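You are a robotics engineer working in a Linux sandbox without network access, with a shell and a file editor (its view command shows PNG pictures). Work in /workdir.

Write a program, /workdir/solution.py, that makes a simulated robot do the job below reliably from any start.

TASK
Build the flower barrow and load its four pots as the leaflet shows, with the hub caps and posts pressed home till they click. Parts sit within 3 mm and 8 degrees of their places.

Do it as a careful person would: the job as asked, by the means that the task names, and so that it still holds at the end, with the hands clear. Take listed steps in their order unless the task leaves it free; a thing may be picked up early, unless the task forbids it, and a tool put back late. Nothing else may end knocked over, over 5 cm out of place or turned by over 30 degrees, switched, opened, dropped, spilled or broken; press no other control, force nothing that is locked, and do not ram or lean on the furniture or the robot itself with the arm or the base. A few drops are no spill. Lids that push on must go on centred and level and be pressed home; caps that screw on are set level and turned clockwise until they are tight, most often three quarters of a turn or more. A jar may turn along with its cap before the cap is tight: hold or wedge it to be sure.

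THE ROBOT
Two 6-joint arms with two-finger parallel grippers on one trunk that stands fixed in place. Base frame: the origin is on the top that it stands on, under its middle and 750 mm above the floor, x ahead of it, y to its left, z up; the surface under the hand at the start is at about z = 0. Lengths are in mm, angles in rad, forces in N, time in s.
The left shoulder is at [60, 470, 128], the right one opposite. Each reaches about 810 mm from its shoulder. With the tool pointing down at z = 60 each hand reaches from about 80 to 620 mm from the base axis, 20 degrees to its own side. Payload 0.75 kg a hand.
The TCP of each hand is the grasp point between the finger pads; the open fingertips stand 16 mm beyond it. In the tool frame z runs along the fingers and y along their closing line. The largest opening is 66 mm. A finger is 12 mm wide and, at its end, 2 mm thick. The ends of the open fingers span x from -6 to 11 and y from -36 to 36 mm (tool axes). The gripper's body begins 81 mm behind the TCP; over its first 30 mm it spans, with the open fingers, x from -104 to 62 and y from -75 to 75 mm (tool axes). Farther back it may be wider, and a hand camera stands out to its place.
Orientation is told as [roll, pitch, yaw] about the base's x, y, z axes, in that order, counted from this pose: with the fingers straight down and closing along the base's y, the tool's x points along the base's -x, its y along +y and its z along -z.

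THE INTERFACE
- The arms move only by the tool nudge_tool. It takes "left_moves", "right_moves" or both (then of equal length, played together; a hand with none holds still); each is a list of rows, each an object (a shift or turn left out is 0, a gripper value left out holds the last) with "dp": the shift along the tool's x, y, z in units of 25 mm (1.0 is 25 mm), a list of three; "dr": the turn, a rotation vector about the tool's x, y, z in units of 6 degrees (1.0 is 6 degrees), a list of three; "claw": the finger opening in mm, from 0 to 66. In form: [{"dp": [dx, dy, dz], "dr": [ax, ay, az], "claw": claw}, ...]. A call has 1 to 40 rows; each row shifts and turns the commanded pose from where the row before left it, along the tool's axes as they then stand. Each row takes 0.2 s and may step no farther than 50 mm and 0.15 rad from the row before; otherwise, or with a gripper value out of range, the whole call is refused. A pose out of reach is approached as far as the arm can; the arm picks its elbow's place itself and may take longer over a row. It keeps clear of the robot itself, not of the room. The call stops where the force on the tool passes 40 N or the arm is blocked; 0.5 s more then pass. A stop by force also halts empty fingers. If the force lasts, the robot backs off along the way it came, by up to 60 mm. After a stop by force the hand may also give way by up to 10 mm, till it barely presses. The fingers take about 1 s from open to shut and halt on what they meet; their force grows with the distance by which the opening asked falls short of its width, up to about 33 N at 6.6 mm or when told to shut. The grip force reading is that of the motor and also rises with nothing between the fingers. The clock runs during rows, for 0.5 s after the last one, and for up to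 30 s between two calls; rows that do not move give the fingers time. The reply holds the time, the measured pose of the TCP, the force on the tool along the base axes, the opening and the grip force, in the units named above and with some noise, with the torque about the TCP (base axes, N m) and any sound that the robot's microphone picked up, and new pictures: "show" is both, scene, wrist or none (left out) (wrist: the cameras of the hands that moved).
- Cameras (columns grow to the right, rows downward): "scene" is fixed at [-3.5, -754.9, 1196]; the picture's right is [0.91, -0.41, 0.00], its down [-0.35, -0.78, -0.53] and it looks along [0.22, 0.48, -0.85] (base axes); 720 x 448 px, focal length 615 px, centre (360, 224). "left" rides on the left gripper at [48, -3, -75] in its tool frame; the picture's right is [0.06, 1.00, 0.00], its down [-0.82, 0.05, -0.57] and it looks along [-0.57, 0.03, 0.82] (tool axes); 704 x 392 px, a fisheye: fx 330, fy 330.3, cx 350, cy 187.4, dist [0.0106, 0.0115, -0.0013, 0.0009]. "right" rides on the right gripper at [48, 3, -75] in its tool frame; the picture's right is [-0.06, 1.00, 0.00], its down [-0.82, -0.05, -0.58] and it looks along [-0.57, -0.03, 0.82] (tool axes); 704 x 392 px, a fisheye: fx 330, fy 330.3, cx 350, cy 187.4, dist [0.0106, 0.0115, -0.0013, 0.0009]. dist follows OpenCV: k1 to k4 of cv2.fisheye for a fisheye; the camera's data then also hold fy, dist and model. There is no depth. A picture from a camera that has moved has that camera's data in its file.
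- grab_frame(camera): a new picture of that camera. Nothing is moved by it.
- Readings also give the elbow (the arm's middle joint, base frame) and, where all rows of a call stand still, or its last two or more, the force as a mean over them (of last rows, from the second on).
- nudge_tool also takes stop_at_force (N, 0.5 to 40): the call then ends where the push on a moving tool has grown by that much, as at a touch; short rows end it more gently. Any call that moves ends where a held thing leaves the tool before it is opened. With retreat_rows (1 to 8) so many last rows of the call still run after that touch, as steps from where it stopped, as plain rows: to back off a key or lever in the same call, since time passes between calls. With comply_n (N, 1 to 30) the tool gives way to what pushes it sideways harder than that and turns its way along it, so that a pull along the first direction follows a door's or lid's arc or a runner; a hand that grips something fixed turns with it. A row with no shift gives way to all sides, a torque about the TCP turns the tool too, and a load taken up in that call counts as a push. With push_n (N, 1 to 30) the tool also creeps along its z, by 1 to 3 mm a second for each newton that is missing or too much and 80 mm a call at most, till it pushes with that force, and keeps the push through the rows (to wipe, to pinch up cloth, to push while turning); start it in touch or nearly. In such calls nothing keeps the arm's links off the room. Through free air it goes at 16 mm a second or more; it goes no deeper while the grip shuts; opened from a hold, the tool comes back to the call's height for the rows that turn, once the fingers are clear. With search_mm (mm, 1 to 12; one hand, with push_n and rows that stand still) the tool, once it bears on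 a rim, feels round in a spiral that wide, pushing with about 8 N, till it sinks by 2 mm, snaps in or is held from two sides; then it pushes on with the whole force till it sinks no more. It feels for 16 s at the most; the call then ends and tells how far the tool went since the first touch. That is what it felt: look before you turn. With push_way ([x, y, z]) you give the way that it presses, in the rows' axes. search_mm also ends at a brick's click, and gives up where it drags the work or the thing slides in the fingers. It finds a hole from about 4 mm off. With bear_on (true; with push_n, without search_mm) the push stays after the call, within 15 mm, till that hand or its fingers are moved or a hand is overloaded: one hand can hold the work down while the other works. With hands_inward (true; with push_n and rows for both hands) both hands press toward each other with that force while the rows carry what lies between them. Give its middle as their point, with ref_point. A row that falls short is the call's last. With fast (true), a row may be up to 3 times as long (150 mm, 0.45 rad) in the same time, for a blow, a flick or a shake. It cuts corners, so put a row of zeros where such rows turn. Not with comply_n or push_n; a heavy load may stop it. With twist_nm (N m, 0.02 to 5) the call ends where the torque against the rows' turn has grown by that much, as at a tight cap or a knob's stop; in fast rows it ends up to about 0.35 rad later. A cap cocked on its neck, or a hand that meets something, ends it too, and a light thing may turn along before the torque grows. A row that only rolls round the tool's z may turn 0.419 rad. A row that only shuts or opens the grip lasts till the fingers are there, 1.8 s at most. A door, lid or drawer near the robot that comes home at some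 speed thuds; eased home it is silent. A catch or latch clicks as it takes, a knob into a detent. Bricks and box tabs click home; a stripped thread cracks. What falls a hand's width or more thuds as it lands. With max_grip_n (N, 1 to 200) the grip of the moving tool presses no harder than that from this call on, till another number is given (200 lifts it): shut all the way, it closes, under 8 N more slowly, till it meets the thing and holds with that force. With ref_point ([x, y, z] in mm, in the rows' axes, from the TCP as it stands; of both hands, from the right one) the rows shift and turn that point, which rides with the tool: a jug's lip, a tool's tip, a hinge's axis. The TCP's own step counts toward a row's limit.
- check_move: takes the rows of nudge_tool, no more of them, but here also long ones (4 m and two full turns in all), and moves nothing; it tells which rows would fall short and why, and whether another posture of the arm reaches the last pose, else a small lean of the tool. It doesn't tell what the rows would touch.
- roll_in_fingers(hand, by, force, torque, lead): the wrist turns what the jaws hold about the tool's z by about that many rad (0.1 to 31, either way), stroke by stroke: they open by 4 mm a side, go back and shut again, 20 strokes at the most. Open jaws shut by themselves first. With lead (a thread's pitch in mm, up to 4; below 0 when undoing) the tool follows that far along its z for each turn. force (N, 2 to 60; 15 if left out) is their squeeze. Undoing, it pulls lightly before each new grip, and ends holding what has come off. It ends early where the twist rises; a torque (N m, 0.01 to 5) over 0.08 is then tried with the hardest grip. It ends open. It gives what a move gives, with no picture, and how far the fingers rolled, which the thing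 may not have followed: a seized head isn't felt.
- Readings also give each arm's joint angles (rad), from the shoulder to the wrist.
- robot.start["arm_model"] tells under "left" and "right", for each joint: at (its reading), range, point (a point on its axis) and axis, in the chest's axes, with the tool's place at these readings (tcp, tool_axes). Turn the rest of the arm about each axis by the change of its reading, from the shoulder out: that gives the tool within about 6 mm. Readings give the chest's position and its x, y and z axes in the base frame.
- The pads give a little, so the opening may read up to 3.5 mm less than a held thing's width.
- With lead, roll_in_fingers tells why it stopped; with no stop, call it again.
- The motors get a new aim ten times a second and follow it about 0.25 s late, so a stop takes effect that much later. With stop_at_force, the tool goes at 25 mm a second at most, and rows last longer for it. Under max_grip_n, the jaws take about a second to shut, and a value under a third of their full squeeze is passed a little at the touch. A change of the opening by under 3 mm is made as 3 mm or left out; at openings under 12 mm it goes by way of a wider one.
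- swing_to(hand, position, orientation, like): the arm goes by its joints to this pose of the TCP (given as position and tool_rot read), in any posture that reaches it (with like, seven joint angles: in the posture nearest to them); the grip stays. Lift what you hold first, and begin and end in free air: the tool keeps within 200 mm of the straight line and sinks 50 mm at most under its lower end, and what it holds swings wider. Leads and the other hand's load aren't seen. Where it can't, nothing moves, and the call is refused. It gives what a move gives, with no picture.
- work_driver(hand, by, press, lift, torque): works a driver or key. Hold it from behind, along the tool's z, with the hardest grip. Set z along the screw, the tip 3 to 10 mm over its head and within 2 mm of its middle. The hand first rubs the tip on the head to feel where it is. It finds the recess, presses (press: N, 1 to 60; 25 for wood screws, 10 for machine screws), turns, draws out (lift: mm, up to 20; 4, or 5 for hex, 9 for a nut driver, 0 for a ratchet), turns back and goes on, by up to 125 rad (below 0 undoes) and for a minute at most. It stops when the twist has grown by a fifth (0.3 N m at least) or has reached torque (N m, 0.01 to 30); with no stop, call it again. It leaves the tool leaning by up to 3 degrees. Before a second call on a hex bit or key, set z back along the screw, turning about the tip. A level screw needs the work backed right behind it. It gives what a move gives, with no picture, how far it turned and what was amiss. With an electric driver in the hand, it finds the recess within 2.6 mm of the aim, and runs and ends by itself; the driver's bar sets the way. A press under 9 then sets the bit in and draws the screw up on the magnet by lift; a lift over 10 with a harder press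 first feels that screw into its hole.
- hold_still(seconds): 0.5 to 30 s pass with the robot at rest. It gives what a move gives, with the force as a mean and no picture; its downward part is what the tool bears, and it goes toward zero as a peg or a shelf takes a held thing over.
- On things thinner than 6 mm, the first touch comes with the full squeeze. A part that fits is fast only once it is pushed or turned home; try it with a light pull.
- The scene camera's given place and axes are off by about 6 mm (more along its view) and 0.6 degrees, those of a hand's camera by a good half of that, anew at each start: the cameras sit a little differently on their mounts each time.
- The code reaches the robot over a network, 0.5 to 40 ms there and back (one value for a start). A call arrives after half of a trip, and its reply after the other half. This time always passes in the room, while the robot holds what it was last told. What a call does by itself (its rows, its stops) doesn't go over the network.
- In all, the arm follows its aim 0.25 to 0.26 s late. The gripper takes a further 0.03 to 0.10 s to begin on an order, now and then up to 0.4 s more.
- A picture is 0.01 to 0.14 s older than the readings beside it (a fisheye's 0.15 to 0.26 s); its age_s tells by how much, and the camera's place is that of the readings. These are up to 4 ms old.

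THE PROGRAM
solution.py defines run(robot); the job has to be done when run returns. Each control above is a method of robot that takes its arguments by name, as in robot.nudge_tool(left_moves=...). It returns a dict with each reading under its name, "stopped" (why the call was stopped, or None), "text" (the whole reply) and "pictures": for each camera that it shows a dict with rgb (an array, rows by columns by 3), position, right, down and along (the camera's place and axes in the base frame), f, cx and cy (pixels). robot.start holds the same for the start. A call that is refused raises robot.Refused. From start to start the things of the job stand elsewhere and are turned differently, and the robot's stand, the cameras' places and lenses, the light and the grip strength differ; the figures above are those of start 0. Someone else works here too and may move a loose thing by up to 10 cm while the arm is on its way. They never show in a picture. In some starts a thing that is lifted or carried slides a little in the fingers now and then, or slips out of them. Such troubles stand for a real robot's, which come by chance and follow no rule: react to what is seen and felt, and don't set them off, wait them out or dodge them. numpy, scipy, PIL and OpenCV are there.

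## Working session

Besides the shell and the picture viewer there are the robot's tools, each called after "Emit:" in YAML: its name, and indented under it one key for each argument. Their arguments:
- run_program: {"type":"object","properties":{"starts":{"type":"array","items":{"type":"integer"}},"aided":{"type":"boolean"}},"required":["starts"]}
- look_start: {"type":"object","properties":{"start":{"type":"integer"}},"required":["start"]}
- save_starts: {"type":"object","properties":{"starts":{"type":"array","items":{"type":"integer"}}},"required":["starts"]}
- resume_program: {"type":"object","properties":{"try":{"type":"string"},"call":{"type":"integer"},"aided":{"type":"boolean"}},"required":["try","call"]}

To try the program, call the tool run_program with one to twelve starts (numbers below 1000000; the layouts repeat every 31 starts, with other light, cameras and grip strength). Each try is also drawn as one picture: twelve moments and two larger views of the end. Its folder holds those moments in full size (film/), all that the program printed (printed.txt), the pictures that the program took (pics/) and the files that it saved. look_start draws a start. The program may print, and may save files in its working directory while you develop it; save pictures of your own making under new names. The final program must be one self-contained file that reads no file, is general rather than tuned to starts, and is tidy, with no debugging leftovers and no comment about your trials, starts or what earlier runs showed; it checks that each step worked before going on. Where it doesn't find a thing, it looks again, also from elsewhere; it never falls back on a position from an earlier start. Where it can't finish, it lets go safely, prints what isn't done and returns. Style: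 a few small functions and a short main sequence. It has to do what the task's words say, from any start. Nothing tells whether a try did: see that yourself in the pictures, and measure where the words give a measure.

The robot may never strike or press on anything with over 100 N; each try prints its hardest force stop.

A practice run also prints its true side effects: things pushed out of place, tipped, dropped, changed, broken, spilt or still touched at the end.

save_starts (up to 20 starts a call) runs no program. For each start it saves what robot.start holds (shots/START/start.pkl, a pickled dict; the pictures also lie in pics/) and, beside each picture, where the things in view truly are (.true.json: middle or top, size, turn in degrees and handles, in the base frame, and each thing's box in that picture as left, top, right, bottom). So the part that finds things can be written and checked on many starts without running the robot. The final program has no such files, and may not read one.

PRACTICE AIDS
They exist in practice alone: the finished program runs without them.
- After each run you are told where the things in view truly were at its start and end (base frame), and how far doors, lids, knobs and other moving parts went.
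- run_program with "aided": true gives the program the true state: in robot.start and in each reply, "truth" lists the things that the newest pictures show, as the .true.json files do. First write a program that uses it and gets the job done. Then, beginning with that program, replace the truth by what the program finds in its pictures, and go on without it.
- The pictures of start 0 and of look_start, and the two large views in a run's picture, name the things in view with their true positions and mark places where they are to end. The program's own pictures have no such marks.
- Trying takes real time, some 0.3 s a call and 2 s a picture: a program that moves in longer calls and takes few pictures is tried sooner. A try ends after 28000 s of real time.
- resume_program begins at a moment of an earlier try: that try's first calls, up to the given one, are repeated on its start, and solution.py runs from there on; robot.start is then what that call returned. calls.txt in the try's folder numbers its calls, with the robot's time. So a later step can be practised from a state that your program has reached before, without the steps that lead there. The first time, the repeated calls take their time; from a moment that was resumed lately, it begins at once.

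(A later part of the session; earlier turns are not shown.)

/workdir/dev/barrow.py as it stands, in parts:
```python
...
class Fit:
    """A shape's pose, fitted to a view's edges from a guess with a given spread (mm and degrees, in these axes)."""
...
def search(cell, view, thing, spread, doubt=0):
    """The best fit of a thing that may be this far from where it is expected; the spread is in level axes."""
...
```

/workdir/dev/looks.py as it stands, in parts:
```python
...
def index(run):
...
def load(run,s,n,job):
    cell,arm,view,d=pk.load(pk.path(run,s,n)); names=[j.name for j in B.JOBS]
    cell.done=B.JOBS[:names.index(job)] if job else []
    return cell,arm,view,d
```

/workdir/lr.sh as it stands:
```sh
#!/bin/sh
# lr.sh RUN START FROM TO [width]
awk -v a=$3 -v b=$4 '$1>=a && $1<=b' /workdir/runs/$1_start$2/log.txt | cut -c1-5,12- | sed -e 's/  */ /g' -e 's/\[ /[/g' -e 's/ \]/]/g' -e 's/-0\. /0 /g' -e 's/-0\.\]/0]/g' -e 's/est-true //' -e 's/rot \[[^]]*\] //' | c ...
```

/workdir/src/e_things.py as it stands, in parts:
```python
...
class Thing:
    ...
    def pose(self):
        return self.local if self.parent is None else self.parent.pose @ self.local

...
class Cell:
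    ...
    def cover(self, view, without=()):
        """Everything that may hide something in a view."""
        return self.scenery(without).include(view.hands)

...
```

```bash
cd /workdir; sed -n 150,260p dev/wrap.py | cut -c1-260; cat dev/looks.py | head -40 | cut -c1-220
```

```text
    for n in TRACED: trace(n)
    trace('find',lambda r,cell,views,t:log('->','LOST' if t.lost else 'found',t.pose[:3,3],cmp(t)))
    trace('calibrate_mount',lambda r,arm:log('mount',six(B.inverse(B.Arm(arm.robot,arm.name,[]).mount)@arm.mount)))
    trace('solve_offsets',lambda r,cell,*a:log('misfit %.1f'%r,cell.left.offsets*1000,cell.right.offsets*1000,cmp(cell['body'])))
    trace('do_job',lambda r,cell,j:S.done.append(j.name)); _job=B.do_job
    def job(cell,j,*a):
        pickle.dump(dict(cell=dumpcell(),call=S.calls),open('state_%d.pkl'%S.calls,'wb'))
        log('=== JOB',j.name,'real %.0fs cpu %.0fs'%(time.time()-S.t0,time.process_time())); return _job(cell,j,*a)
    B.do_job=job
    _cell=B.Cell.__init__
    def cell(s,r): _cell(s,r); S.cell=s
    B.Cell.__init__=cell
TRACED='press_posts calibrate_joints take_hold withdraw make_room make_way carry set_down touch press_till_click survey recover hand_over look_at shed'.split()
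FORCE_PRESS=True
def build_on(cell,first=0):
    """dev main: goes on after a job that fails"""
    if not first:
        B.get_ready(cell); B.persist(cell,lambda:B.make_room(cell,B.JOBS)); B.match_caps(cell)
    for job in B.JOBS[first:]:
        try: B.persist(cell,lambda:B.do_job(cell,job))
        except Exception as e:
            S.failed.append(job.name); log('GIVE UP',job.name)
            if not isinstance(e,B.Trouble): log(traceback.format_exc()); print('BUG',repr(e)[:150])
            if len(S.failed)>1: return
            B.draw_back(cell); B.empty_hands(cell); B.recover(cell)
        cell.done.append(job)
        if job.name=='sign' and FORCE_PRESS and not S.failed and len(cell.clicks)>=4 and int(S.t)%4==0: log('FORCED'); cell.clicks.clear(); B.press_posts(cell); cell.clicks[:]=['x']*4
        B.persist(cell,lambda:B.press_posts(cell))
        if len(cell.clicks)!=B.Fitting(cell,job).clicks: print('CLICKS',job.name,len(cell.clicks))
        cell.clicks[:]=['x']*B.Fitting(cell,job).clicks
        for a in cell.arms: a.shunned.clear()
def guarded(robot,f,sec=3000,limit=2500):
    watchdog(sec); install(limit)
    try: f(Proxy(robot)); res='END'
    except BaseException as e: res='EXC '+repr(e)[:200]; log(traceback.format_exc())
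    print(res,'| jobs',len(S.done),'failed',S.failed,'calls',S.calls,'looks',S.n,'t %.0f real %.0f cpu %.0f'%(S.t,time.time()-S.t0,time.process_time()))
    print('pecks',''.join(S.pecks)); print('troubles',S.troubles[:12])
"""index of the saved looks of a run: (start, n, job index, context stack, arm)"""
import os; os.environ['OMP_NUM_THREADS']='1'; os.environ['OPENBLAS_NUM_THREADS']='1'
import glob,re,pk,barrow as B
def index(run):
    out=[]
    for d in sorted(glob.glob(f'/workdir/runs/{run}_start*')):
        s=d.split('start')[-1]; job=None; stack={}
        for l in open(d+'/log.txt'):
            m=re.match(r' *\d+ +[\d.]+ ( *)(.*)',l)
            if not m: continue
            depth,txt=len(m[1])//2,m[2]
            if txt.startswith('=== JOB'): job=txt[8:].split(' real')[0]
            elif txt.startswith('LOOK'): out.append((s,int(txt.split()[1][1:]),job,[stack.get(k,'') for k in range(depth)]))
            elif txt: stack[depth]=txt.split()[0]
    return out
def load(run,s,n,job):
    cell,arm,view,d=pk.load(pk.path(run,s,n)); names=[j.name for j in B.JOBS]
    cell.done=B.JOBS[:names.index(job)] if job else []
    return cell,arm,view,d
```

```bash
cd /workdir; ./lr.sh 024 12 128 150 200 | head -90
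```

```text
 128 move r 24 to [311.4 -74.7 79.5] err [-0.4 0 -0.1] F [0.5 0.8 1.4] w 7.2 
 129 LOOK #33 right
 129 sight_load wheel 1 q 0.79 n 82 moved [0.9 0.4 -0.3 -0.8 0.6 -0.7] [[0.6 -4.5 -1.] yaw -0.9 tilt 90.8/90]
 129 search body q 0.52 n 153 moved [1.9 2.4 -0.4 -0.2 0 0.3] [[-39. -14.6 -0.4] yaw 179.3 tilt 0.2/0]
 129 -> approach None offsets [0.1 -31.7 24.4]
 129 peck
 130 move r 3 to [311.2 -77.1 47.2] err [-0.9 -0.9 0.1] F [0.8 0.7 0.9] w 7.2 
 131 move r 1 to [310.3 -73.7 47.3] err [0 0.9 0.3] F [-2.4 -5.1 -1.2] w 7.2 
 132 move r 1 to [309.5 -70.8 47.3] err [0.1 0.6 0.1] F [-0.9 -3.4 -0.7] w 7.2 
 132 look
 133 LOOK #34 right
 133 sight_load wheel 1 q 0.89 n 78 moved [0 -0.1 0.3 0.7 -0.2 0.] [[1. -5.2 -0.2] yaw -2.5 tilt 89.2/89]
 133 search body q 0.42 n 75 moved [0.2 0.1 0.1 -0.1 0 0.2] [[-39.1 -13.9 -0.3] yaw 179.5 tilt 0.3/0]
 133 search body q 0.55 n 98 moved [0.2 0.6 0.2 -0.1 0. -0.1] [[-39. -14.3 -0.2] yaw 179.3 tilt 0.3/0]
 133 -> look None offsets [-0.8 -0.4 19.5]
 134 move r 1 to [308.8 -69.7 47.2] err [-0.4 1. -0.7] F [2.8 3.9 -0.7] w 7.2 
 135 move r 5 to [307.6 -65.3 46.] err [-2.3 5. 5.] F [-1.1 -0.6 -1.] w 7.2 push [-1.6 5.8 0.]
 135 offsets [0.8 -3.8 8.3] mateF [-1.6 4.1 18.7]
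 135 look
 136 LOOK #35 right
 136 sight_load wheel 1 q 0.83 n 77 moved [-0.1 -0.2 0 0. -0.1 0] [[0.8 -4.4 -0.3] yaw 1.5 tilt 91.5/91]
 136 search body q 0.62 n 141 moved [0 0.1 0.3 -0.2 0. 0.1] [[-38.9 -14.5 0.1] yaw 179.4 tilt 0.5/0]
 136 search body q 0.63 n 143 moved [0. -0.1 0.1 -0.1 0 0] [[-38.9 -14.5 0.2] yaw 179.4 tilt 0.6/0]
 136 -> look None offsets [0.5 -4.2 7.8]
 136 back_out
 137 relax r moved [1. 1.4 0.1] F [1.7 2.1 0.3] 
 138 move r 4 to [310.3 -72.3 51.4] err [-1.1 0. -1.] F [2.2 4.7 1.] w 7.2 
 138 -> back_out None offsets [0.1 -3.2 20.5]
 138 -> peck False offsets [0.1 -3.2 20.5]
 138 peck
 139 move r 1 to [311.2 -78. 47.] err [0.1 1.3 1.] F [-1.9 -3. -0.9] w 7.2 
 140 move r 1 to [310.3 -74.7 47.] err [0.2 0.2 -0.6] F [-2.1 -4.9 -0.6] w 7.2 
 141 move r 1 to [309.5 -71.8 47.1] err [-0.8 -0.2 -0.2] F [-1.9 -3.1 -0.4] w 7.2 
 141 look
 142 LOOK #36 right
 142 sight_load wheel 1 q 0.85 n 77 moved [0. 0.1 0. 0 0.1 0.] [[1. -4.5 -0.8] yaw 0.2 tilt 90.5/90]
 142 search body q 0.58 n 105 moved [0.2 0.1 -0.3 -0.1 0 0.1] [[-39. -14.7 -0.1] yaw 179.5 tilt 0.7/0]
 142 search body q 0.58 n 106 moved [0. -0.1 0 0 0. 0] [[-39. -14.7 -0.1] yaw 179.5 tilt 0.7/0]
 142 -> look None offsets [0.7 -0.4 20.4]
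 143 move r 1 to [309. -69.7 46.6] err [0.6 0.2 -0.4] F [-1.8 -3.9 1.1] w 7.2 
 144 move r 5 to [307.8 -65.4 45.5] err [-1.2 7.2 7.2] F [-1.2 -0.6 -2.4] w 7.2 push [-1.6 5.8 0.1]
 144 offsets [-1.1 -5.8 6.3] mateF [-1. 2.6 18.6]
 145 move r 6 to [308.1 -65.3 47.7] err [-1.9 4.9 1.9] F [1.9 2.9 -0.4] w 7.2 push [-1.6 5.8 0.1]
 145 offsets [0.1 -2.8 8.5] mateF [-1.6 3.4 18.7]
 145 look
 146 LOOK #37 right
 146 sight_load wheel 1 q 0.84 n 76 moved [0 0 0 0. -0.1 0.] [[1.4 -5.1 -0.2] yaw 1.0 tilt 91.5/91]
 146 search body q 0.62 n 136 moved [-0.2 0.2 0.1 -0.1 0. -0.1] [[-38.8 -14.9 -0.1] yaw 179.4 tilt 0.8/0]
 146 search body q 0.62 n 136 moved [0 0 0 0 0. 0.] [[-38.8 -14.9 -0.1] yaw 179.4 tilt 0.8/0]
 146 -> look None offsets [0.3 -2.8 8.3]
 146 -> peck True offsets [0.3 -2.8 8.3]
 146 push_home False
 147 PUSH r 4 moved [-4.2 19.8 11.2] F [-2.2 -10.1 -0.8]
 147 offsets [-1.2 -13.6 -12.2] mateF [-0.3 3.3 19.4]
 147 look
 148 LOOK #38 right
 148 sight_load wheel 1 q 0.87 n 76 moved [0.2 0 0. 0.1 0.1 -0.2] [[1.3 -5.1 -0.2] yaw 0.6 tilt 91.6/91]
 148 search body q 0.73 n 189 moved [-0.2 -0.1 -0.3 0 -0.1 0.1] [[-38.7 -14.7 -0.4] yaw 179.5 tilt 0.8/0]
 148 -> look None offsets [-0.8 -14. -12.]
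 148 -> push_home None offsets [-0.8 -14. -12.]
 149 relax r moved [0.1 0 0.1] F [0.4 -0.8 -0.2] 
 149 withdraw right 14.2
 150 claw r 14.2 -> 14.2 F [0.3 -0.4 -0.3]
```

```bash
cd /workdir; grep -n -E "body|TROUBLE|!!" runs/024_start12/log.txt | awk '$2<130' | grep -v -E "move " | cut -c1-210 | tail -42
```

```text
11:   6    9.5 survey body
14:   8   14.8   find body
15:   8   14.8     search body q 0.08 n 17 moved [-1.   6.1 -0.  -0.  -0.  -0.7]  [est-true [-162.  -108.2 -999. ] yaw -6.7 tilt 0.0/0]
16:   8   14.8     detect body q 0.65 [153.5 128.6   1.2] on   [est-true [-7.8 16.   1.4] yaw -0.6 tilt 1.3/0]
17:   8   14.8     look_at body
20:  10   19.6     detect body q 0.54 [157.5 124.2   6.7] on   [est-true [-45.3   7.6   6.8] yaw 178.1 tilt 2.3/0]
25:  12   25.6   search body q 0.84 n 335 moved [-11.6 -13.   -2.9  -2.1  -1.2   4.9]  [est-true [-33.9  19.7  -2.6] yaw -177.0 tilt 2.4/0]
30:  15   36.4   search body q 0.80 n 377 moved [ 2.6  1.  -3.2 -0.6 -0.6  0.1]  [est-true [-28.3   6.8  -3. ] yaw -176.6 tilt 0.8/0]
35:  17   42.6   search body q 0.83 n 330 moved [ 3.1 -2.3 -0.8 -0.3 -0.5 -0.4]  [est-true [-31.8   1.4  -0.6] yaw -179.1 tilt 0.6/0]
40:  20   53.6   search body q 0.82 n 452 moved [ 0.2 -0.8 -1.   0.1 -0.4  0.1]  [est-true [-31.   -1.4  -0.9] yaw -179.0 tilt 0.4/0]
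45:  23   63.9   search body q 0.72 n 435 moved [-0.1 -0.9 -0.8 -0.2 -0.2  0.2]  [est-true [-31.   -1.6  -0.7] yaw -179.3 tilt 0.3/0]
50:  25   69.1   search body q 0.81 n 438 moved [ 0.8 -0.7 -0.4  0.  -0.1 -0.1]  [est-true [-31.8  -1.7  -0.4] yaw -179.6 tilt 0.1/0]
56:  29   86.0   search body q 0.76 n 336 moved [ 22.3 -11.7   3.2  -1.9  -1.7  -0.4]  [est-true [-53.8   5.9   3.8] yaw -179.9 tilt 2.5/0]
61:  32   99.7   search body q 0.73 n 324 moved [-1.3  0.8 -0.2  0.3  0.3 -0.3]  [est-true [-34.5  -4.   -0.3] yaw 179.5 tilt 0.4/0]
66:  34  104.5   search body q 0.76 n 436 moved [-2.6  0.4  1.7 -0.6  0.8 -0.6]  [est-true [-31.8  -3.4   1.4] yaw 179.4 tilt 1.0/0]
71:  36  111.5   search body q 0.75 n 363 moved [ 1.   0.5 -1.5  0.1 -0.1 -0.1]  [est-true [-38.   -4.8  -1.5] yaw 179.5 tilt 0.1/0]
76:  38  119.7   search body q 0.76 n 398 moved [-1.7 -0.   0.3 -0.3  0.4 -0.2]  [est-true [-35.5  -4.2   0.1] yaw 179.4 tilt 0.5/0]
81:  40  126.2   search body q 0.73 n 329 moved [ 0.  -0.8 -1.6 -1.2  1.1 -0.1]  [est-true [-38.   -4.3  -2. ] yaw 179.5 tilt 1.6/0]
85:  42  138.0 survey body,block,awning,leaflet,white pot,blue pot,yellow pot,purple pot,cap 1,cap 2 5
96:  52  159.3   find body
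97:  52  159.3     search body q 0.85 n 233 moved [ 2.3  1.   0.9  0.1 -0.  -0.1]  [est-true [-40.   -5.6   0.9] yaw 179.4 tilt 0.1/0]
190:  90  253.0   carry body
192:  91  256.1     take_hold left body [ 0.   3.5 64.5] 20
195:  93  260.3       search body q 0.75 n 383 moved [-1.6 -0.9  0.2 -0.  -0.3  0.1]  [est-true [-38.3  -4.7   0.3] yaw 179.5 tilt 0.3/0]
202:  99  270.1     set_down left body [230. -10.   0.]
205: 101  276.0       sight_load body q 0.77 n 227 moved [-0.  -0.4  0.3  0.2 -0.1 -0.2]  [est-true [-37.3 -11.9  -0. ] yaw 178.7 tilt 0.2/1]
234: 122  324.3     search body q 0.79 n 259 moved [ 0.1 -0.   0.5  0.3 -0.2  0.1]  [est-true [-36.8 -12.5   0.6] yaw 179.1 tilt 0.4/0]
243: 129  344.6     search body q 0.52 n 153 moved [ 1.9  2.4 -0.4 -0.2 -0.   0.3]  [est-true [-39.  -14.6  -0.4] yaw 179.3 tilt 0.2/0]
```

```bash
cd /workdir/dev; cat t23.py | head -30 | cut -c1-200; ls ../runs | sed 's/_start.*//' | sort | uniq -c | tail -8; grep -h -E "leaves|left the|slip" ../runs/02[234]_start*/log.txt | cut -c1-200 | head -30
```

```text
import re,sys,glob,numpy as np
for f in sorted(glob.glob('/workdir/runs/0[12][0-9]_start*/log.txt')):
    run=f.split('/')[-2]; out=[]; held={}; pushed=False; n=0
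    for l in open(f):
        l=re.sub(' +',' ',l).strip()
        m=re.search(r'(take_hold|pick) (left|right) ([a-z ]+\d?) ',l)
        if m: held[m.group(2)]=m.group(3); pushed=False; n+=1
        if 'PUSH' in l or 'push [' in l: pushed=True
        m=re.search(r'sight_load ([a-z ]+\d?) q ([\d.]+).*moved \[(.*?)\]',l)
        if m:
            v=np.array([float(x) for x in m.group(3).split()])
            if not pushed and np.linalg.norm(v[:3])>4 and float(m.group(2))>.6: out.append('%s:%s%s'%(l.split()[0],m.group(1),v[:3].round().astype(int)))
        m=re.search(r'!! stopped in row \d+ \((\w+) hand\): the held thing left',l)
        if m: out.append('%s:OUT(%s)'%(l.split()[0],held.get(m.group(1))))
    if out: print(run[:3]+'_'+run[9:],n,' '.join(out)[:200])
      1 017
      3 018
     12 019
      1 020
      1 021
     12 022
     12 023
     12 024
 162  398.2         !! stopped in row 37 (right hand): the held thing left the tool; the commanded pose is now the measured one stopped in row 37 (right hand): the held thing left the tool; the comman
 162  398.2         TROUBLE the right arm was stopped in row 37 (right hand): the held thing left the tool; the commanded pose is now the measured one
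 600 1216.0     !! stopped in row 10 (right hand): the held thing left the tool; the commanded pose is now the measured one heard: thud, thud|stopped in row 10 (right hand): the held thing left the to
 600 1216.0     TROUBLE the right arm was stopped in row 10 (right hand): the held thing left the tool; the commanded pose is now the measured one
 570 1199.0   !! stopped in row 6 (right hand): the held thing left the tool; the commanded pose is now the measured one heard: thud|stopped in row 6 (right hand): the held thing left the tool; the co
 570 1199.0   TROUBLE the right arm was stopped in row 6 (right hand): the held thing left the tool; the commanded pose is now the measured one
 646 1312.3     !! stopped in row 22 (right hand): the held thing left the tool; the commanded pose is now the measured one heard: thud|stopped in row 22 (right hand): the held thing left the tool; th
 646 1312.3     TROUBLE the right arm was stopped in row 22 (right hand): the held thing left the tool; the commanded pose is now the measured one
 615 1347.3     !! stopped in row 12 (right hand): the held thing left the tool; the commanded pose is now the measured one heard: thud|stopped in row 12 (right hand): the held thing left the tool; th
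 615 1347.3     TROUBLE the right arm was stopped in row 12 (right hand): the held thing left the tool; the commanded pose is now the measured one
 522 1093.2     !! stopped in row 24 (right hand): the held thing left the tool; the commanded pose is now the measured one stopped in row 24 (right hand): the held thing left the tool; the commanded 
 522 1093.2     TROUBLE the right arm was stopped in row 24 (right hand): the held thing left the tool; the commanded pose is now the measured one
  65  206.7       !! stopped in row 6 (right hand): the held thing left the tool; the commanded pose is now the measured one stopped in row 6 (right hand): the held thing left the tool; the commanded 
  65  206.7       TROUBLE the right arm was stopped in row 6 (right hand): the held thing left the tool; the commanded pose is now the measured one
 540 1111.2   !! stopped in row 5 (right hand): the held thing left the tool; the commanded pose is now the measured one stopped in row 5 (right hand): the held thing left the tool; the commanded pose
 540 1111.2   TROUBLE the right arm was stopped in row 5 (right hand): the held thing left the tool; the commanded pose is now the measured one
 427  944.7     !! stopped in row 5 (left hand): the held thing left the tool; the commanded pose is now the measured one heard: thud, thud|stopped in row 5 (left hand): the held thing left the tool; 
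 427  944.7     TROUBLE the left arm was stopped in row 5 (left hand): the held thing left the tool; the commanded pose is now the measured one
 194  486.4     !! stopped in row 23 (left hand): the held thing left the tool; the commanded pose is now the measured one heard: thud|stopped in row 23 (left hand): the held thing left the tool; the 
 194  486.4     TROUBLE the left arm was stopped in row 23 (left hand): the held thing left the tool; the commanded pose is now the measured one
  64  236.1     !! stopped in row 6 (left hand): the held thing left the tool; the commanded pose is now the measured one stopped in row 6 (left hand): the held thing left the tool; the commanded pose
  64  236.1     TROUBLE the left arm was stopped in row 6 (left hand): the held thing left the tool; the commanded pose is now the measured one
```

```bash
cd /workdir/dev; python t23.py | cut -c1-170 | tail -42
```

```text
010_14 0 48:OUT(None)
011_10 0 68:OUT(None)
011_11 0 60:white pot[4 0 0]
011_8 0 105:OUT(None)
012_41 3 171:OUT(wheel 1)
012_52 9 70:OUT(body)
017_33 0 36:cap 1[1 2 6]
019_15 9 270:blue pot[1 0 6] 295:yellow pot[0 0 5] 321:purple pot[0 0 4]
019_18 11 299:white pot[-1  0  5] 405:rail 1[ 5  0 -5]
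019_23 16 480:white pot[0 0 6] 506:blue pot[1 0 5] 584:rail 1[ 2  0 -6]
022_13 16 162:OUT(cap 1) 380:rail 1[-4  1 -5] 584:awning[ 0  0 -5] 600:OUT(awning)
022_15 14 913:rail 2[6 0 4]
022_17 17 406:rail 1[ 2  0 -5]
022_18 18 371:rail 1[-6  1 -6] 570:OUT(awning) 657:awning[ 0  0 -7]
022_2 20 409:rail 1[4 0 2] 476:rail 2[ 5  0 -5]
022_20 19 431:rail 1[ 0  0 -5]
022_22 19 454:rail 1[-4  0  2]
022_23 17 402:yellow pot[-2  0  5] 462:rail 1[ 1  0 -5] 464:rail 1[-1  0  5] 646:OUT(awning)
022_5 21 623:rail 2[-4  0  2]
022_9 17 383:rail 1[-2  0  5] 427:rail 2[ 4  0 -4] 615:OUT(awning)
023_15 21 732:yellow pot[0 0 4] 760:purple pot[0 1 8]
023_23 15 360:purple pot[-1  0  4] 522:OUT(awning)
023_9 18 326:white pot[-2  0  8]
024_11 18 65:OUT(body)
024_14 18 540:OUT(awning) 554:awning[-6  0 -5]
024_15 15 427:OUT(post 1)
024_3 20 478:blue pot[1 0 6]
024_6 19 194:OUT(cap 1)
024_8 16 530:sign[ 9  2 -2] 532:sign[-10   0   2]
024_9 18 64:OUT(body)
```

```bash
cd /workdir/runs; for f in $(grep -l "held thing left" 0[12]*_start*/log.txt); do echo "== $f"; grep -B5 -A1 "!! stopped in row.*held thing left" $f | grep -E "move|!!|claw" | sed -E 's/ +/ /g; s/rot \[[^]]*\]//; s/F \[[^]]*\]//; s/; the commanded.*heard/ heard/; s/\|.*//' | cut -c1-110 | tail -4; done 2>&1 | head -75
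```

```text
== 010_start14/log.txt
 46 145.3 move l 4 to [297.2 21.4 66.4] err [ 0.7 0.3 -3.4]   w 21.9 
 47 147.0 move l 3 to [297.9 21.6 88. ] err [ 0. 0.5 -2.3]   w 21.9 
 48 149.8 !! stopped in row 9 (left hand): the held thing left the tool heard: thud
 48 149.8 move l 24 to [230. 29.3 76.4] err [51. -7.3 74.9]   w 0.0 
== 011_start10/log.txt
 66 217.6 move r 1 to [349.3 -4.9 66.7] err [-0.9 -0.5 -3.7]   w 0.0 
 67 219.8 move r 5 to [349.3 -4.9 58.7] err [-0.2 -0.8 -0.3]   w 0.0 push [ -0. -0. -16.]
 68 224.4 !! stopped in row 19 (left hand): the held thing left the tool; the commanded pose is now the measur
 68 224.4 move l 18 to [198.3 65.9 85.6] err [6.7 4.4 1.3]   w 0.0 
== 011_start8/log.txt
 103 246.4 move l 2 to [381.2 1.9 117.8] err [-0.9 0.4 0.5]   w 10.4 push [ -0.1 0.1 -20. ]
 104 248.0 move l 2 to [381.2 1.9 117.8] err [-2.8 1.3 -6.8]   w 10.4 push [ -0.1 0.1 -25. ]
 105 249.2 !! stopped in row 4 (left hand): the held thing left the tool; the commanded pose is now the measur
 105 249.2 move l 1 to [381.2 1.9 117.8] err [-10.6 10.1 -46.2]   w 0.0 push [ -0.1 0.1 -30. ]
== 012_start41/log.txt
 169 514.3 move l 19 to [148.1 299.7 309.6] err [-1.4 -1.8 2.2]   w 7.3 
 171 519.2 !! stopped in row 13 (left hand): the held thing left the tool; the commanded pose is now the measu
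 171 519.2 move l 13 to [403.5 498.7 163.4] err [-22. -78.1 20. ]   w 0.0 
== 012_start52/log.txt
 68 291.6 claw l 0 -> 22.1 
 69 293.3 move l 4 to [228.1 -7.4 67.6] err [-0.1 1.6 -3.8]   w 22.1 
 70 294.9 !! stopped in row 6 (left hand): the held thing left the tool; the commanded pose is now the measure
 70 294.9 move l 3 to [227.9 -5.8 88.9] err [-0. 1.4 0.3]   w 0.0 
== 022_start13/log.txt
 162 398.2 move r 34 to [170.3 184.4 30.7] err [-0.4 -2. -6.1]   w 0.0 
 599 1212.8 move l 7 to [246.5 420. 279. ] err [2.8 0.4 1.2]   w 66.0 
 600 1216.0 !! stopped in row 10 (right hand): the held thing left the tool heard: thud, thud
 600 1216.0 move r 15 to [180.4 -54.4 214.1] err [ 101.6 -282.3 67.5]   w 0.0 
== 022_start18/log.txt
 568 1195.5 claw r 0 -> 58.4 
 569 1197.0 move r 2 to [233. -76.3 262.1] err [ 0.3 0.1 -1.2]   w 58.4 
 570 1199.0 !! stopped in row 6 (right hand): the held thing left the tool heard: thud
 570 1199.0 move r 16 to [ 246.5 -420. 279. ] err [ 16.9 296.8 -7.6]   w 0.0 
== 022_start23/log.txt
 644 1305.7 move r 4 to [ 427.2 -391.2 21.3] err [ 0.9 0. -1. ]   w 58.1 
 645 1307.5 move r 3 to [ 428.1 -391.2 45.3] err [ 0.7 -0.2 -0.6]   w 58.1 
 646 1312.3 !! stopped in row 22 (right hand): the held thing left the tool heard: thud
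 646 1312.3 move r 19 to [181.1 -80.3 209.6] err [-1.6 -1. -1.6]   w 17.9 
== 022_start9/log.txt
 614 1343.2 search body q 0.45 n 233 moved [-0.6 -1.2 -0.3 -0.4 -0.1 -0.1] [est-true [ 3.8 -2. -0.2] yaw -0.2 
 615 1347.3 !! stopped in row 12 (right hand): the held thing left the tool heard: thud
 615 1347.3 move r 9 to [ 265.2 -396.6 233.2] err [-1.6 -2.1 -0.1]   w 0.0 
== 023_start23/log.txt
 520 1085.9 move r 4 to [ 425. -393.6 21.8] err [-2. -0.6 -4.5]   w 58.1 
 521 1087.6 move r 3 to [ 423. -394.2 42.3] err [-1.7 -0.3 -4.3]   w 58.1 
 522 1093.2 !! stopped in row 24 (right hand): the held thing left the tool; the commanded pose is now the mea
 522 1093.2 move r 21 to [227.9 -9.2 211.3] err [ 2.2 0.2 -1.2]   w 0.0 
== 024_start11/log.txt
 63 203.3 move r 4 to [320.2 -34.4 66.8] err [-0.1 -1.2 -5.8]   w 22.0 
 64 205.1 move r 3 to [320.1 -35.6 86. ] err [-0.7 -0.8 -5.1]   w 22.0 
 65 206.7 !! stopped in row 6 (right hand): the held thing left the tool; the commanded pose is now the measur
 65 206.7 move r 9 to [230.1 10.2 75.2] err [ 49. -22.1 5.2]   w 0.0 
== 024_start14/log.txt
 538 1108.1 move r 2 to [ 398.3 -276.3 6.6] err [ 0.1 0.6 -0.5]   w 65.9 
 539 1109.4 claw r 0 -> 58.1 
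 540 1111.2 !! stopped in row 5 (right hand): the held thing left the tool; the commanded pose is now the meas
 540 1111.2 move r 4 to [ 399.1 -275.9 20. ] err [3.4 1.9 6.8]   w 23.2 
== 024_start15/log.txt
 425 939.7 move r 3 to [168.7 -6.4 58.6] err [0.8 0.6 2. ]   w 0.0 
 426 942.6 PUSH r 14 moved [ 1. 2.9 -0.3]  
 427 944.7 !! stopped in row 5 (left hand): the held thing left the tool heard: thud, thud
 427 944.7 move l 16 to [380. -34.9 172.1] err [-56.5 376.9 117.2]   w 0.0 
== 024_start6/log.txt
 192 478.4 move r 3 to [188.4 27.5 58.9] err [-0.2 -1.2 1. ]   w 0.0 
 193 481.4 PUSH r 29 moved [0.7 3.4 0.2]  
 194 486.4 !! stopped in row 23 (left hand): the held thing left the tool heard: thud
 194 486.4 move l 21 to [230.5 106. 61.8] err [12.4 36.9 48.2]   w 0.0 
== 024_start9/log.txt
 62 233.1 claw l 0 -> 22.1 
 63 234.7 move l 4 to [234.2 -27.6 67.1] err [-0.8 1.7 -5.4]   w 22.1 
 64 236.1 !! stopped in row 6 (left hand): the held thing left the tool; the commanded pose is now the measure
 64 236.1 move l 3 to [233.3 -25.9 86.7] err [-0.1 0.6 -1.4]   w 0.0 
```

```bash
cd /workdir/dev; cat pk.py | head -30 | cut -c1-200; cat > t30.py <<'E'
import looks,barrow as B,numpy as np,sys,collections
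ix=looks.index('024'); out=collections.defaultdict(list)
for s,n,job,st in ix:
    if job is None and ('calibrate_joints' in st or st[:2]==['survey','find']) and n<17:
        cell,arm,view,d=looks.load('024',s,n,job); b=cell['body']
        if b.pose[2,3]<-100: continue
        b.lost=False
        f=B.search(cell,view,b,(30,30,12,3,3,5),30)
        if f.quality<0.5: continue
        cov=cell.cover(view,[b])
        a,c=[B.Fit(view,b.kind.shape,f.pose@t,B.NUDGED,cov,(3,2)) for t in B.EITHER_WAY]
        out[s].append('%d/%.2f'%(a.count-c.count,a.quality-c.quality))
for s in out: print(s,*out[s])
E
timeout 500 python t30.py 2>&1 | tail -14 | cut -c1-200
```

```text
import pickle,glob,cv2,numpy as np
import barrow as B, wrap
class R: pass
_start=pickle.load(open('/workdir/shots/0/start.pkl','rb'))
def newcell():
    r=R(); r.start=_start; return B.Cell(r)
def viewof(arm,pic,pose=None):
    hands=arm.mate.hand_shape(arm.mate.joints).include(B.fingers_shape(arm.width),arm.pose)
    v=B.View(pic,arm.pose@arm.mount if pose is None else pose,hands); v.picture=pic; return v
def load(f):
    d=pickle.load(open(f,'rb')); pic=dict(d['pic']); pic['rgb']=cv2.imdecode(pic['rgb'],1)
    cell=newcell(); wrap.loadcell(cell,d['cell'])
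    arm=cell.left if d['arm']=='left' else cell.right
    view=viewof(arm,pic); view.truth=wrap.S.truth=d['truth']
    for a in cell.arms: a.view=view
    return cell,arm,view,d
def path(run,start,n): return '/workdir/runs/%s_start%s/o/%03d.pkl'%(run,start,n)
def survey_views(run,s,ns,calibrated=True):
    good=load(path(run,s,21))[0]; out=[]
    for n in ns:
        cell,arm,view,d=load(path(run,s,n))
        if calibrated:
            for a,g in zip(cell.arms,good.arms): a.offsets=g.offsets
        v=viewof(arm,view.picture); v.truth=d['truth']; out.append(v)
    return out
def show(view,items,crop=None,scale=2):
    img=cv2.resize(view.picture['rgb'][...,::-1],None,fx=scale,fy=scale,interpolation=cv2.INTER_CUBIC)
    for shape,pose,cover,col in items:
        for p in B.Edges(view,shape,pose,cover).pixels(pose): cv2.circle(img,(int(((p[0]+.5)*scale-.5)*8),int(((p[1]+.5)*scale-.5)*8)),8,col,-1,cv2.LINE_AA,3)
    return img if crop is None else img[crop[1]*scale:crop[3]*scale,crop[0]*scale:crop[2]*scale]
10 47/0.19 40/0.11 30/0.03 32/0.06 150/0.17 58/0.14 91/0.16 39/0.18 113/0.23 64/0.06 112/0.15 97/0.08
11 73/0.05 43/0.11 137/0.20 64/0.14 85/0.06 37/0.12 53/0.05 64/0.08 42/0.15 28/0.04 95/0.22 57/0.14
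12 105/0.12 -70/-0.08 -43/-0.04 -12/-0.11 -53/-0.05 -79/-0.20 -118/-0.13 -33/-0.08 -68/-0.07 -128/-0.18 -48/-0.14 -102/-0.17 -53/-0.03
14 48/0.16 37/0.07 28/0.17 67/0.10 59/0.17 85/0.08 54/0.13 74/0.20 109/0.15 26/0.10 33/0.13 134/0.12
15 38/-0.00 116/0.11 89/0.18 90/0.09 123/0.13 99/0.15 88/0.08 23/0.14 34/0.15 23/0.10 26/0.11 134/0.19
18 17/0.16 55/0.04 48/0.15 74/0.07 123/0.12 62/0.15 62/0.02 96/0.20 116/0.15 79/0.11 1/0.12 53/0.01
24 77/0.04 29/0.17 92/0.14 39/0.17 60/0.03 29/0.17 -13/0.09 38/0.11 34/0.06 94/0.12 25/0.02 95/0.12
3 52/0.02 52/0.15 35/0.08 24/0.14 28/0.11 31/0.16 37/0.17 94/0.15 44/0.15 47/0.09 66/0.18 91/0.22
4 122/0.13 106/0.24 72/0.21 26/0.10 67/0.10 128/0.19 57/0.14 101/0.15 104/0.21 107/0.10 92/0.15 16/0.16
6 31/0.09 76/0.19 59/0.09 59/0.09 20/0.14 57/0.15 35/0.08 47/0.15 94/0.08 136/0.16 30/0.15 47/0.16
8 42/0.18 18/0.16 68/0.08 44/0.11 147/0.15 98/0.14 55/0.09 105/0.10 18/0.15 130/0.18 76/0.08 11/0.15
9 65/0.07 39/0.14 79/0.06 84/0.17 21/0.10 92/0.24 47/0.06 75/0.06 43/0.13 121/0.12 45/0.18 41/0.14
```

```bash
cd /workdir; ./lr.sh 024 6 194 235 170 | grep -E "LOOK|cap|TROUBLE" | head -30; ./lr.sh 024 15 427 470 170 | grep -E "LOOK|post|TROUBLE" | head -30
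```

```text
 194 TROUBLE the left arm was stopped in row 23 (left hand): the held thing left the tool; the commanded pose is now the measured one
 203 survey body,cap 1
 205 LOOK #45 right
 205 find cap 1
 205 search cap 1 q 0.00 n 0 moved [0. 0. 0. 0. 0. 0.] [[-10. -46.1 0.] yaw -15.7 tilt 0.0/180]
 205 detect cap 1 q 0.95 [245.8 183.6 -0.4] on [[-3.2 2.6 -0.4] yaw 55.8 tilt 0.1/180]
 205 === JOB cap 1 real 506s cpu 31s
 205 do_job cap 1
 206 take_hold left cap 1 [0 -6.8 20.8] 18
 208 LOOK #46 left
 208 search cap 1 q 0.62 n 48 moved [1.8 0.1 4.2 0.1 0.3 0] [[-3.6 0.8 3.8] yaw 85.8 tilt 0.3/180]
 218 LOOK #47 right
 225 LOOK #48 left
 225 sight_load cap 1 q 0.62 n 33 moved [0.4 6.4 -3.3 -16.3 -0.4 -0.1] [[-1.8 1.2 -7.9] yaw 4.5 tilt 106.0/90]
 229 LOOK #49 left
 229 sight_load cap 1 q 0.71 n 39 moved [0 0.3 0. -0.1 0.1 0.] [[-1.3 2.6 -7.9] yaw 70.8 tilt 90.1/106]
 233 LOOK #50 left
 233 sight_load cap 1 q 0.65 n 35 moved [0 -0.5 0 0.7 -0.2 0.] [[-1.4 2.6 -7.9] yaw 70.8 tilt 89.3/107]
 427 TROUBLE the left arm was stopped in row 5 (left hand): the held thing left the tool; the commanded pose is now the measured one
 436 survey body,post 1
 438 LOOK #98 left
 440 LOOK #99 right
 440 find post 1
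 440 search post 1 q 0.10 n 5 moved [0.7 0.3 0 0 0. 0.] [[-57.6 -27.1 48.] yaw -24.9 tilt 0.0/90]
 440 detect post 1 q 0.41 [241.2 148.4 19.2] on block [[-17.7 -53.2 -0.8] yaw -0.5 tilt 0.6/0]
 440 look_at post 1
 442 LOOK #100 right
 442 detect post 1 q 0.91 [309.1 363.2 6.1] on [[3.3 -20.3 0.1] yaw 0.9 tilt 90.0/90]
 444 LOOK #101 left
 444 === JOB post 1 real 1126s cpu 63s
 444 do_job post 1
 445 take_hold left post 1 [-1.9 -7.1 76.3] 12
 447 LOOK #102 left
 447 search post 1 q 0.43 n 52 moved [-10.6 2.6 5.9 0.1 0.5 0.] [[10.9 -11.1 0.3] yaw 0.3 tilt 90.0/90]
 447 TROUBLE the post 1 isn't where it was
 453 survey body,post 1
 455 LOOK #103 left
 457 LOOK #104 left
 457 find post 1
 457 search post 1 q 0.42 n 33 moved [-1.6 0.5 -1.9 0.1 0.5 0] [[1.5 -18.8 0.] yaw 0.3 tilt 90.0/90]
 457 detect post 1 q 0.45 [293.8 381. 6.2] on [[-12.2 -3.2 0.6] yaw 0.1 tilt 89.6/90]
 457 look_at post 1
 459 LOOK #105 left
 459 detect post 1 q 0.47 [411.2 354.5 5.9] on [[-0.9 -9.8 -0.2] yaw 0.6 tilt 90.1/90]
 461 LOOK #106 left
 461 find post 1
 461 search post 1 q 0.71 n 51 moved [1.1 -0.1 4.8 0. -0.2 0.] [[-5.8 -9.8 -0.3] yaw 0.4 tilt 90.1/90]
 461 detect post 1 q 0.72 [406.4 354.3 5.7] on [[-5.7 -9.8 -0.3] yaw 0.5 tilt 90.0/90]
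```

```bash
cd /workdir; cat sheet.py | head -30 | cut -c1-160; python - <<'E'
import pickle,cv2,numpy as np
ims=[]
for n in (100,102,106,107):
    d=pickle.load(open('runs/024_start15/o/%03d.pkl'%n,'rb')); ims.append(cv2.imdecode(d['pic']['rgb'],1)[...,::-1])
cv2.imwrite('v/a.png',np.vstack([np.hstack(ims[:2]),np.hstack(ims[2:])]))
ims=[]
for n in (45,46):
    d=pickle.load(open('runs/024_start6/o/%03d.pkl'%n,'rb')); ims.append(cv2.imdecode(d['pic']['rgb'],1)[...,::-1])
cv2.imwrite('v/b.png',np.hstack(ims))
E
```

```text
import sys,cv2,numpy as np,glob
d=glob.glob('/workdir/runs/'+sys.argv[1]+'*')[0] if '_' not in sys.argv[1] else '/workdir/runs/'+sys.argv[1].replace('_','_start')
args=[a for a in sys.argv[2:] if ':' not in a]; crop=[a for a in sys.argv[2:] if ':' in a]
ims=[cv2.imread(d+'/o/%03d.jpg'%int(a)) for a in args]
if crop: x0,y0,x1,y1=map(int,crop[0].split(':')); ims=[i[2*y0:2*y1,2*x0:2*x1] for i in ims]
for i,a in zip(ims,args): cv2.putText(i,a,(8,i.shape[0]-10),0,1.0,(255,255,255),2)
c=1 if len(ims)==1 else 2 if len(ims)<=4 or not crop else 3
while len(ims)%c: ims.append(ims[0]*0)
o=np.vstack([np.hstack(ims[i:i+c]) for i in range(0,len(ims),c)]); s=min(1,1500/o.shape[1])
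cv2.imwrite('/workdir/v/a.png',cv2.resize(o,None,fx=s,fy=s,interpolation=cv2.INTER_AREA))
```

View /workdir/v/a.png

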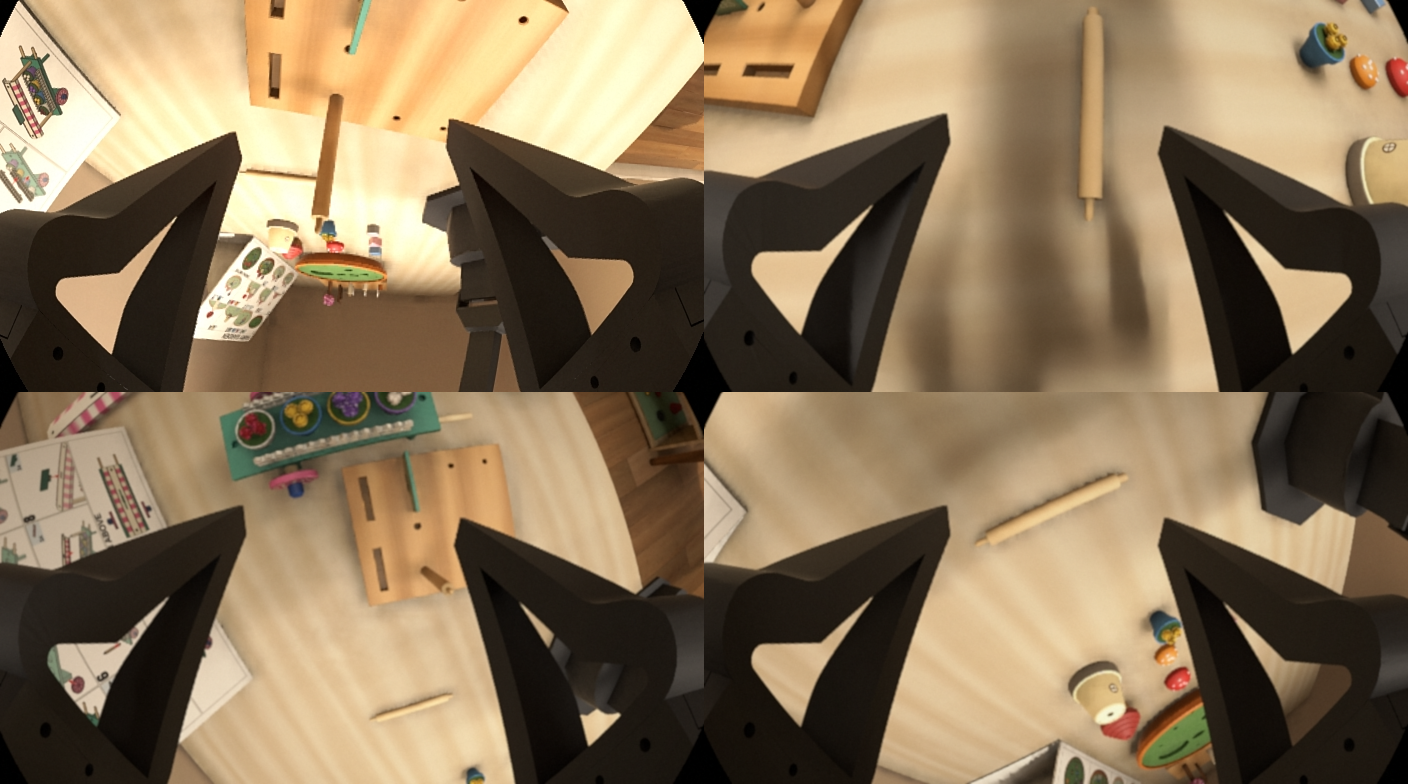

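View /workdir/v/b.png

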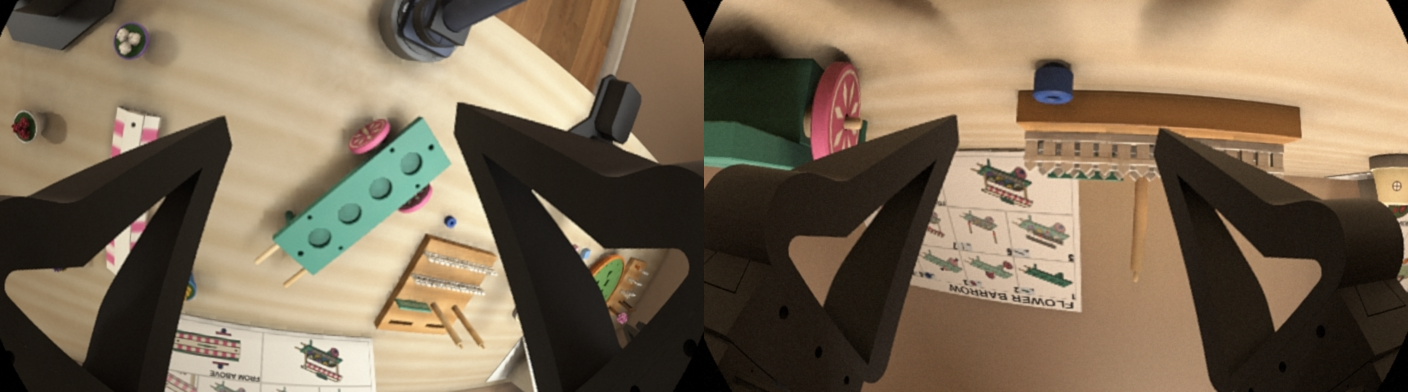

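```bash
cd /workdir; cp -r src src_024; sed -n 1,94p src/b_shapes.py | grep -n -A22 "def tube" | cut -c1-170; grep -n -B1 -A8 "def ring" src/b_shapes.py | cut -c1-170; grep -n -A14 "def outline" src/b_shapes.py | cut -c1-170; ./lr.sh 024 15 462 560 150 | grep -E "LOOK|search post|load post" | head -20
```

```text
55:    def tube(self, a, b, radii, colour=PLAIN, rims=(1, 1), sides=True):
56-        a, b, radii = np.array(a, float), np.array(b, float), np.resize(radii, 2)
57-        self.solid(np.vstack([circle(end, unit(b - a), r, 24) for end, r in zip((a, b), radii)]), colour)
58-        for end, radius, rim in zip((a, b), radii, rims):
59-            if rim:
60-                self.ring(end, unit(b - a), radius)
61-        self.tubes += [(a, b, *radii)] * sides
62-
63-    def include(self, other, pose=np.eye(4), edges=False):
64-        """Adds the solids of another shape and, if asked, half of its edge points."""
65-        if edges:
66-            self.edge(apply(pose, other.points[::2]), other.tangents[::2] @ pose[:3, :3].T)
67-            self.tubes = self.tubes + [(apply(pose, a), apply(pose, b), *radii) for a, b, *radii in other.tubes]
68-        self.planes = np.concatenate([self.planes, other.planes @ inverse(pose)])
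69-        self.balls = np.vstack([self.balls, np.c_[apply(pose, other.balls[:, :3]), other.balls[:, 3]]])
70-        self.colours = np.append(self.colours, other.colours)
71-        return self
72-
73-    def outline(self, eye):
74-        """All edge points with their tangents, with the flanks of the tubes as seen from the eye."""
75-        edges = [(self.points, self.tangents)]
76-        for a, b, ra, rb in self.tubes:
77-            axis = unit(b - a)
31-
32:    def ring(self, centre, axis, radius):
33-        points = circle(centre, axis, radius, max(14, int(2 * pi * radius / self.step)))
34-        self.edge(points, unit(np.cross(axis, points - centre)))
35-
36-    def solid(self, corners, colour=PLAIN):
37-        planes = np.unique(ConvexHull(corners).equations.round(3), axis=0)
38-        centre = np.mean(corners, axis=0)
39-        self.planes = np.concatenate([self.planes, np.resize(planes, (1, 26, 4))])
40-        self.balls = np.vstack([self.balls, [*centre, norm(corners - centre).max()]])
73:    def outline(self, eye):
74-        """All edge points with their tangents, with the flanks of the tubes as seen from the eye."""
75-        edges = [(self.points, self.tangents)]
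76-        for a, b, ra, rb in self.tubes:
77-            axis = unit(b - a)
78-            out = eye - a - (eye - a) @ axis * axis
79-            c = np.clip((ra + (rb - ra) * (eye - a) @ axis / norm(b - a)) / (norm(out) + 1e-9), -1, 1)
80-            for side in SIDES:
81-                flank = c * unit(out) + side * np.sqrt(1 - c * c) * np.cross(axis, unit(out))
82-                edges.append(self.dots(a + ra * flank, b + rb * flank, min(self.step, norm(b - a) / 9)))
83-        return np.vstack([e[0] for e in edges]), np.vstack([e[1] for e in edges])
84-
85-    def cast(self, eye, rays, grow=0.0):
86-        """How far each ray goes till it meets a solid, and that solid's colour."""
87-        centres = self.balls[:, :3] - eye
 463 LOOK #107 left
 465 LOOK #108 right
 465 search post 1 q 0.62 n 16 moved [1.4 0 0.1 0 1.7 0.] [[-3.6 -4.2 0.1] yaw 6.7 tilt 89.9/90]
 467 LOOK #109 left
 470 LOOK #110 left
 470 search post 1 q 0.83 n 82 moved [0.6 0.6 -2. 0.4 1.4 0.] [[-3.2 0.9 -0.7] yaw -0.0 tilt 90.1/90]
 481 LOOK #111 left
 481 sight_load post 1 q 0.77 n 53 moved [0.2 -0.2 -0.1 -0.1 -0.2 -0.1] [[-2.6 3.1 1.6] yaw -65.6 tilt 45.0/135]
 484 LOOK #112 right
 488 LOOK #113 right
 494 LOOK #114 left
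 494 sight_load post 1 q 0.75 n 51 moved [0.2 -0.7 0.2 -0.2 -0.2 -0.1] [[0.4 2.9 1.5] yaw -64.7 tilt 0.9/178]
 498 LOOK #115 left
 498 sight_load post 1 q 0.74 n 50 moved [0. 0.2 0 0.1 0 0] [[0.5 2.5 2.1] yaw -64.6 tilt 0.5/179]
 505 LOOK #116 left
 505 sight_load post 1 q 0.74 n 50 moved [-0.1 -0.1 0.2 0 0.1 0.] [[0.2 3. 2.1] yaw -64.6 tilt 0.4/179]
 507 LOOK #117 left
 507 sight_load post 1 q 0.78 n 63 moved [-0.5 -6.1 1.4 -5.3 0.4 -0.4] [[0.2 2.2 2.] yaw -64.9 tilt 4.0/175]
 509 LOOK #118 left
 509 sight_load post 1 q 0.71 n 49 moved [-1.1 -4.4 -1.7 -3.9 1. 0.] [[0.8 3.3 -7.8] yaw -57.0 tilt 7.5/172]
```

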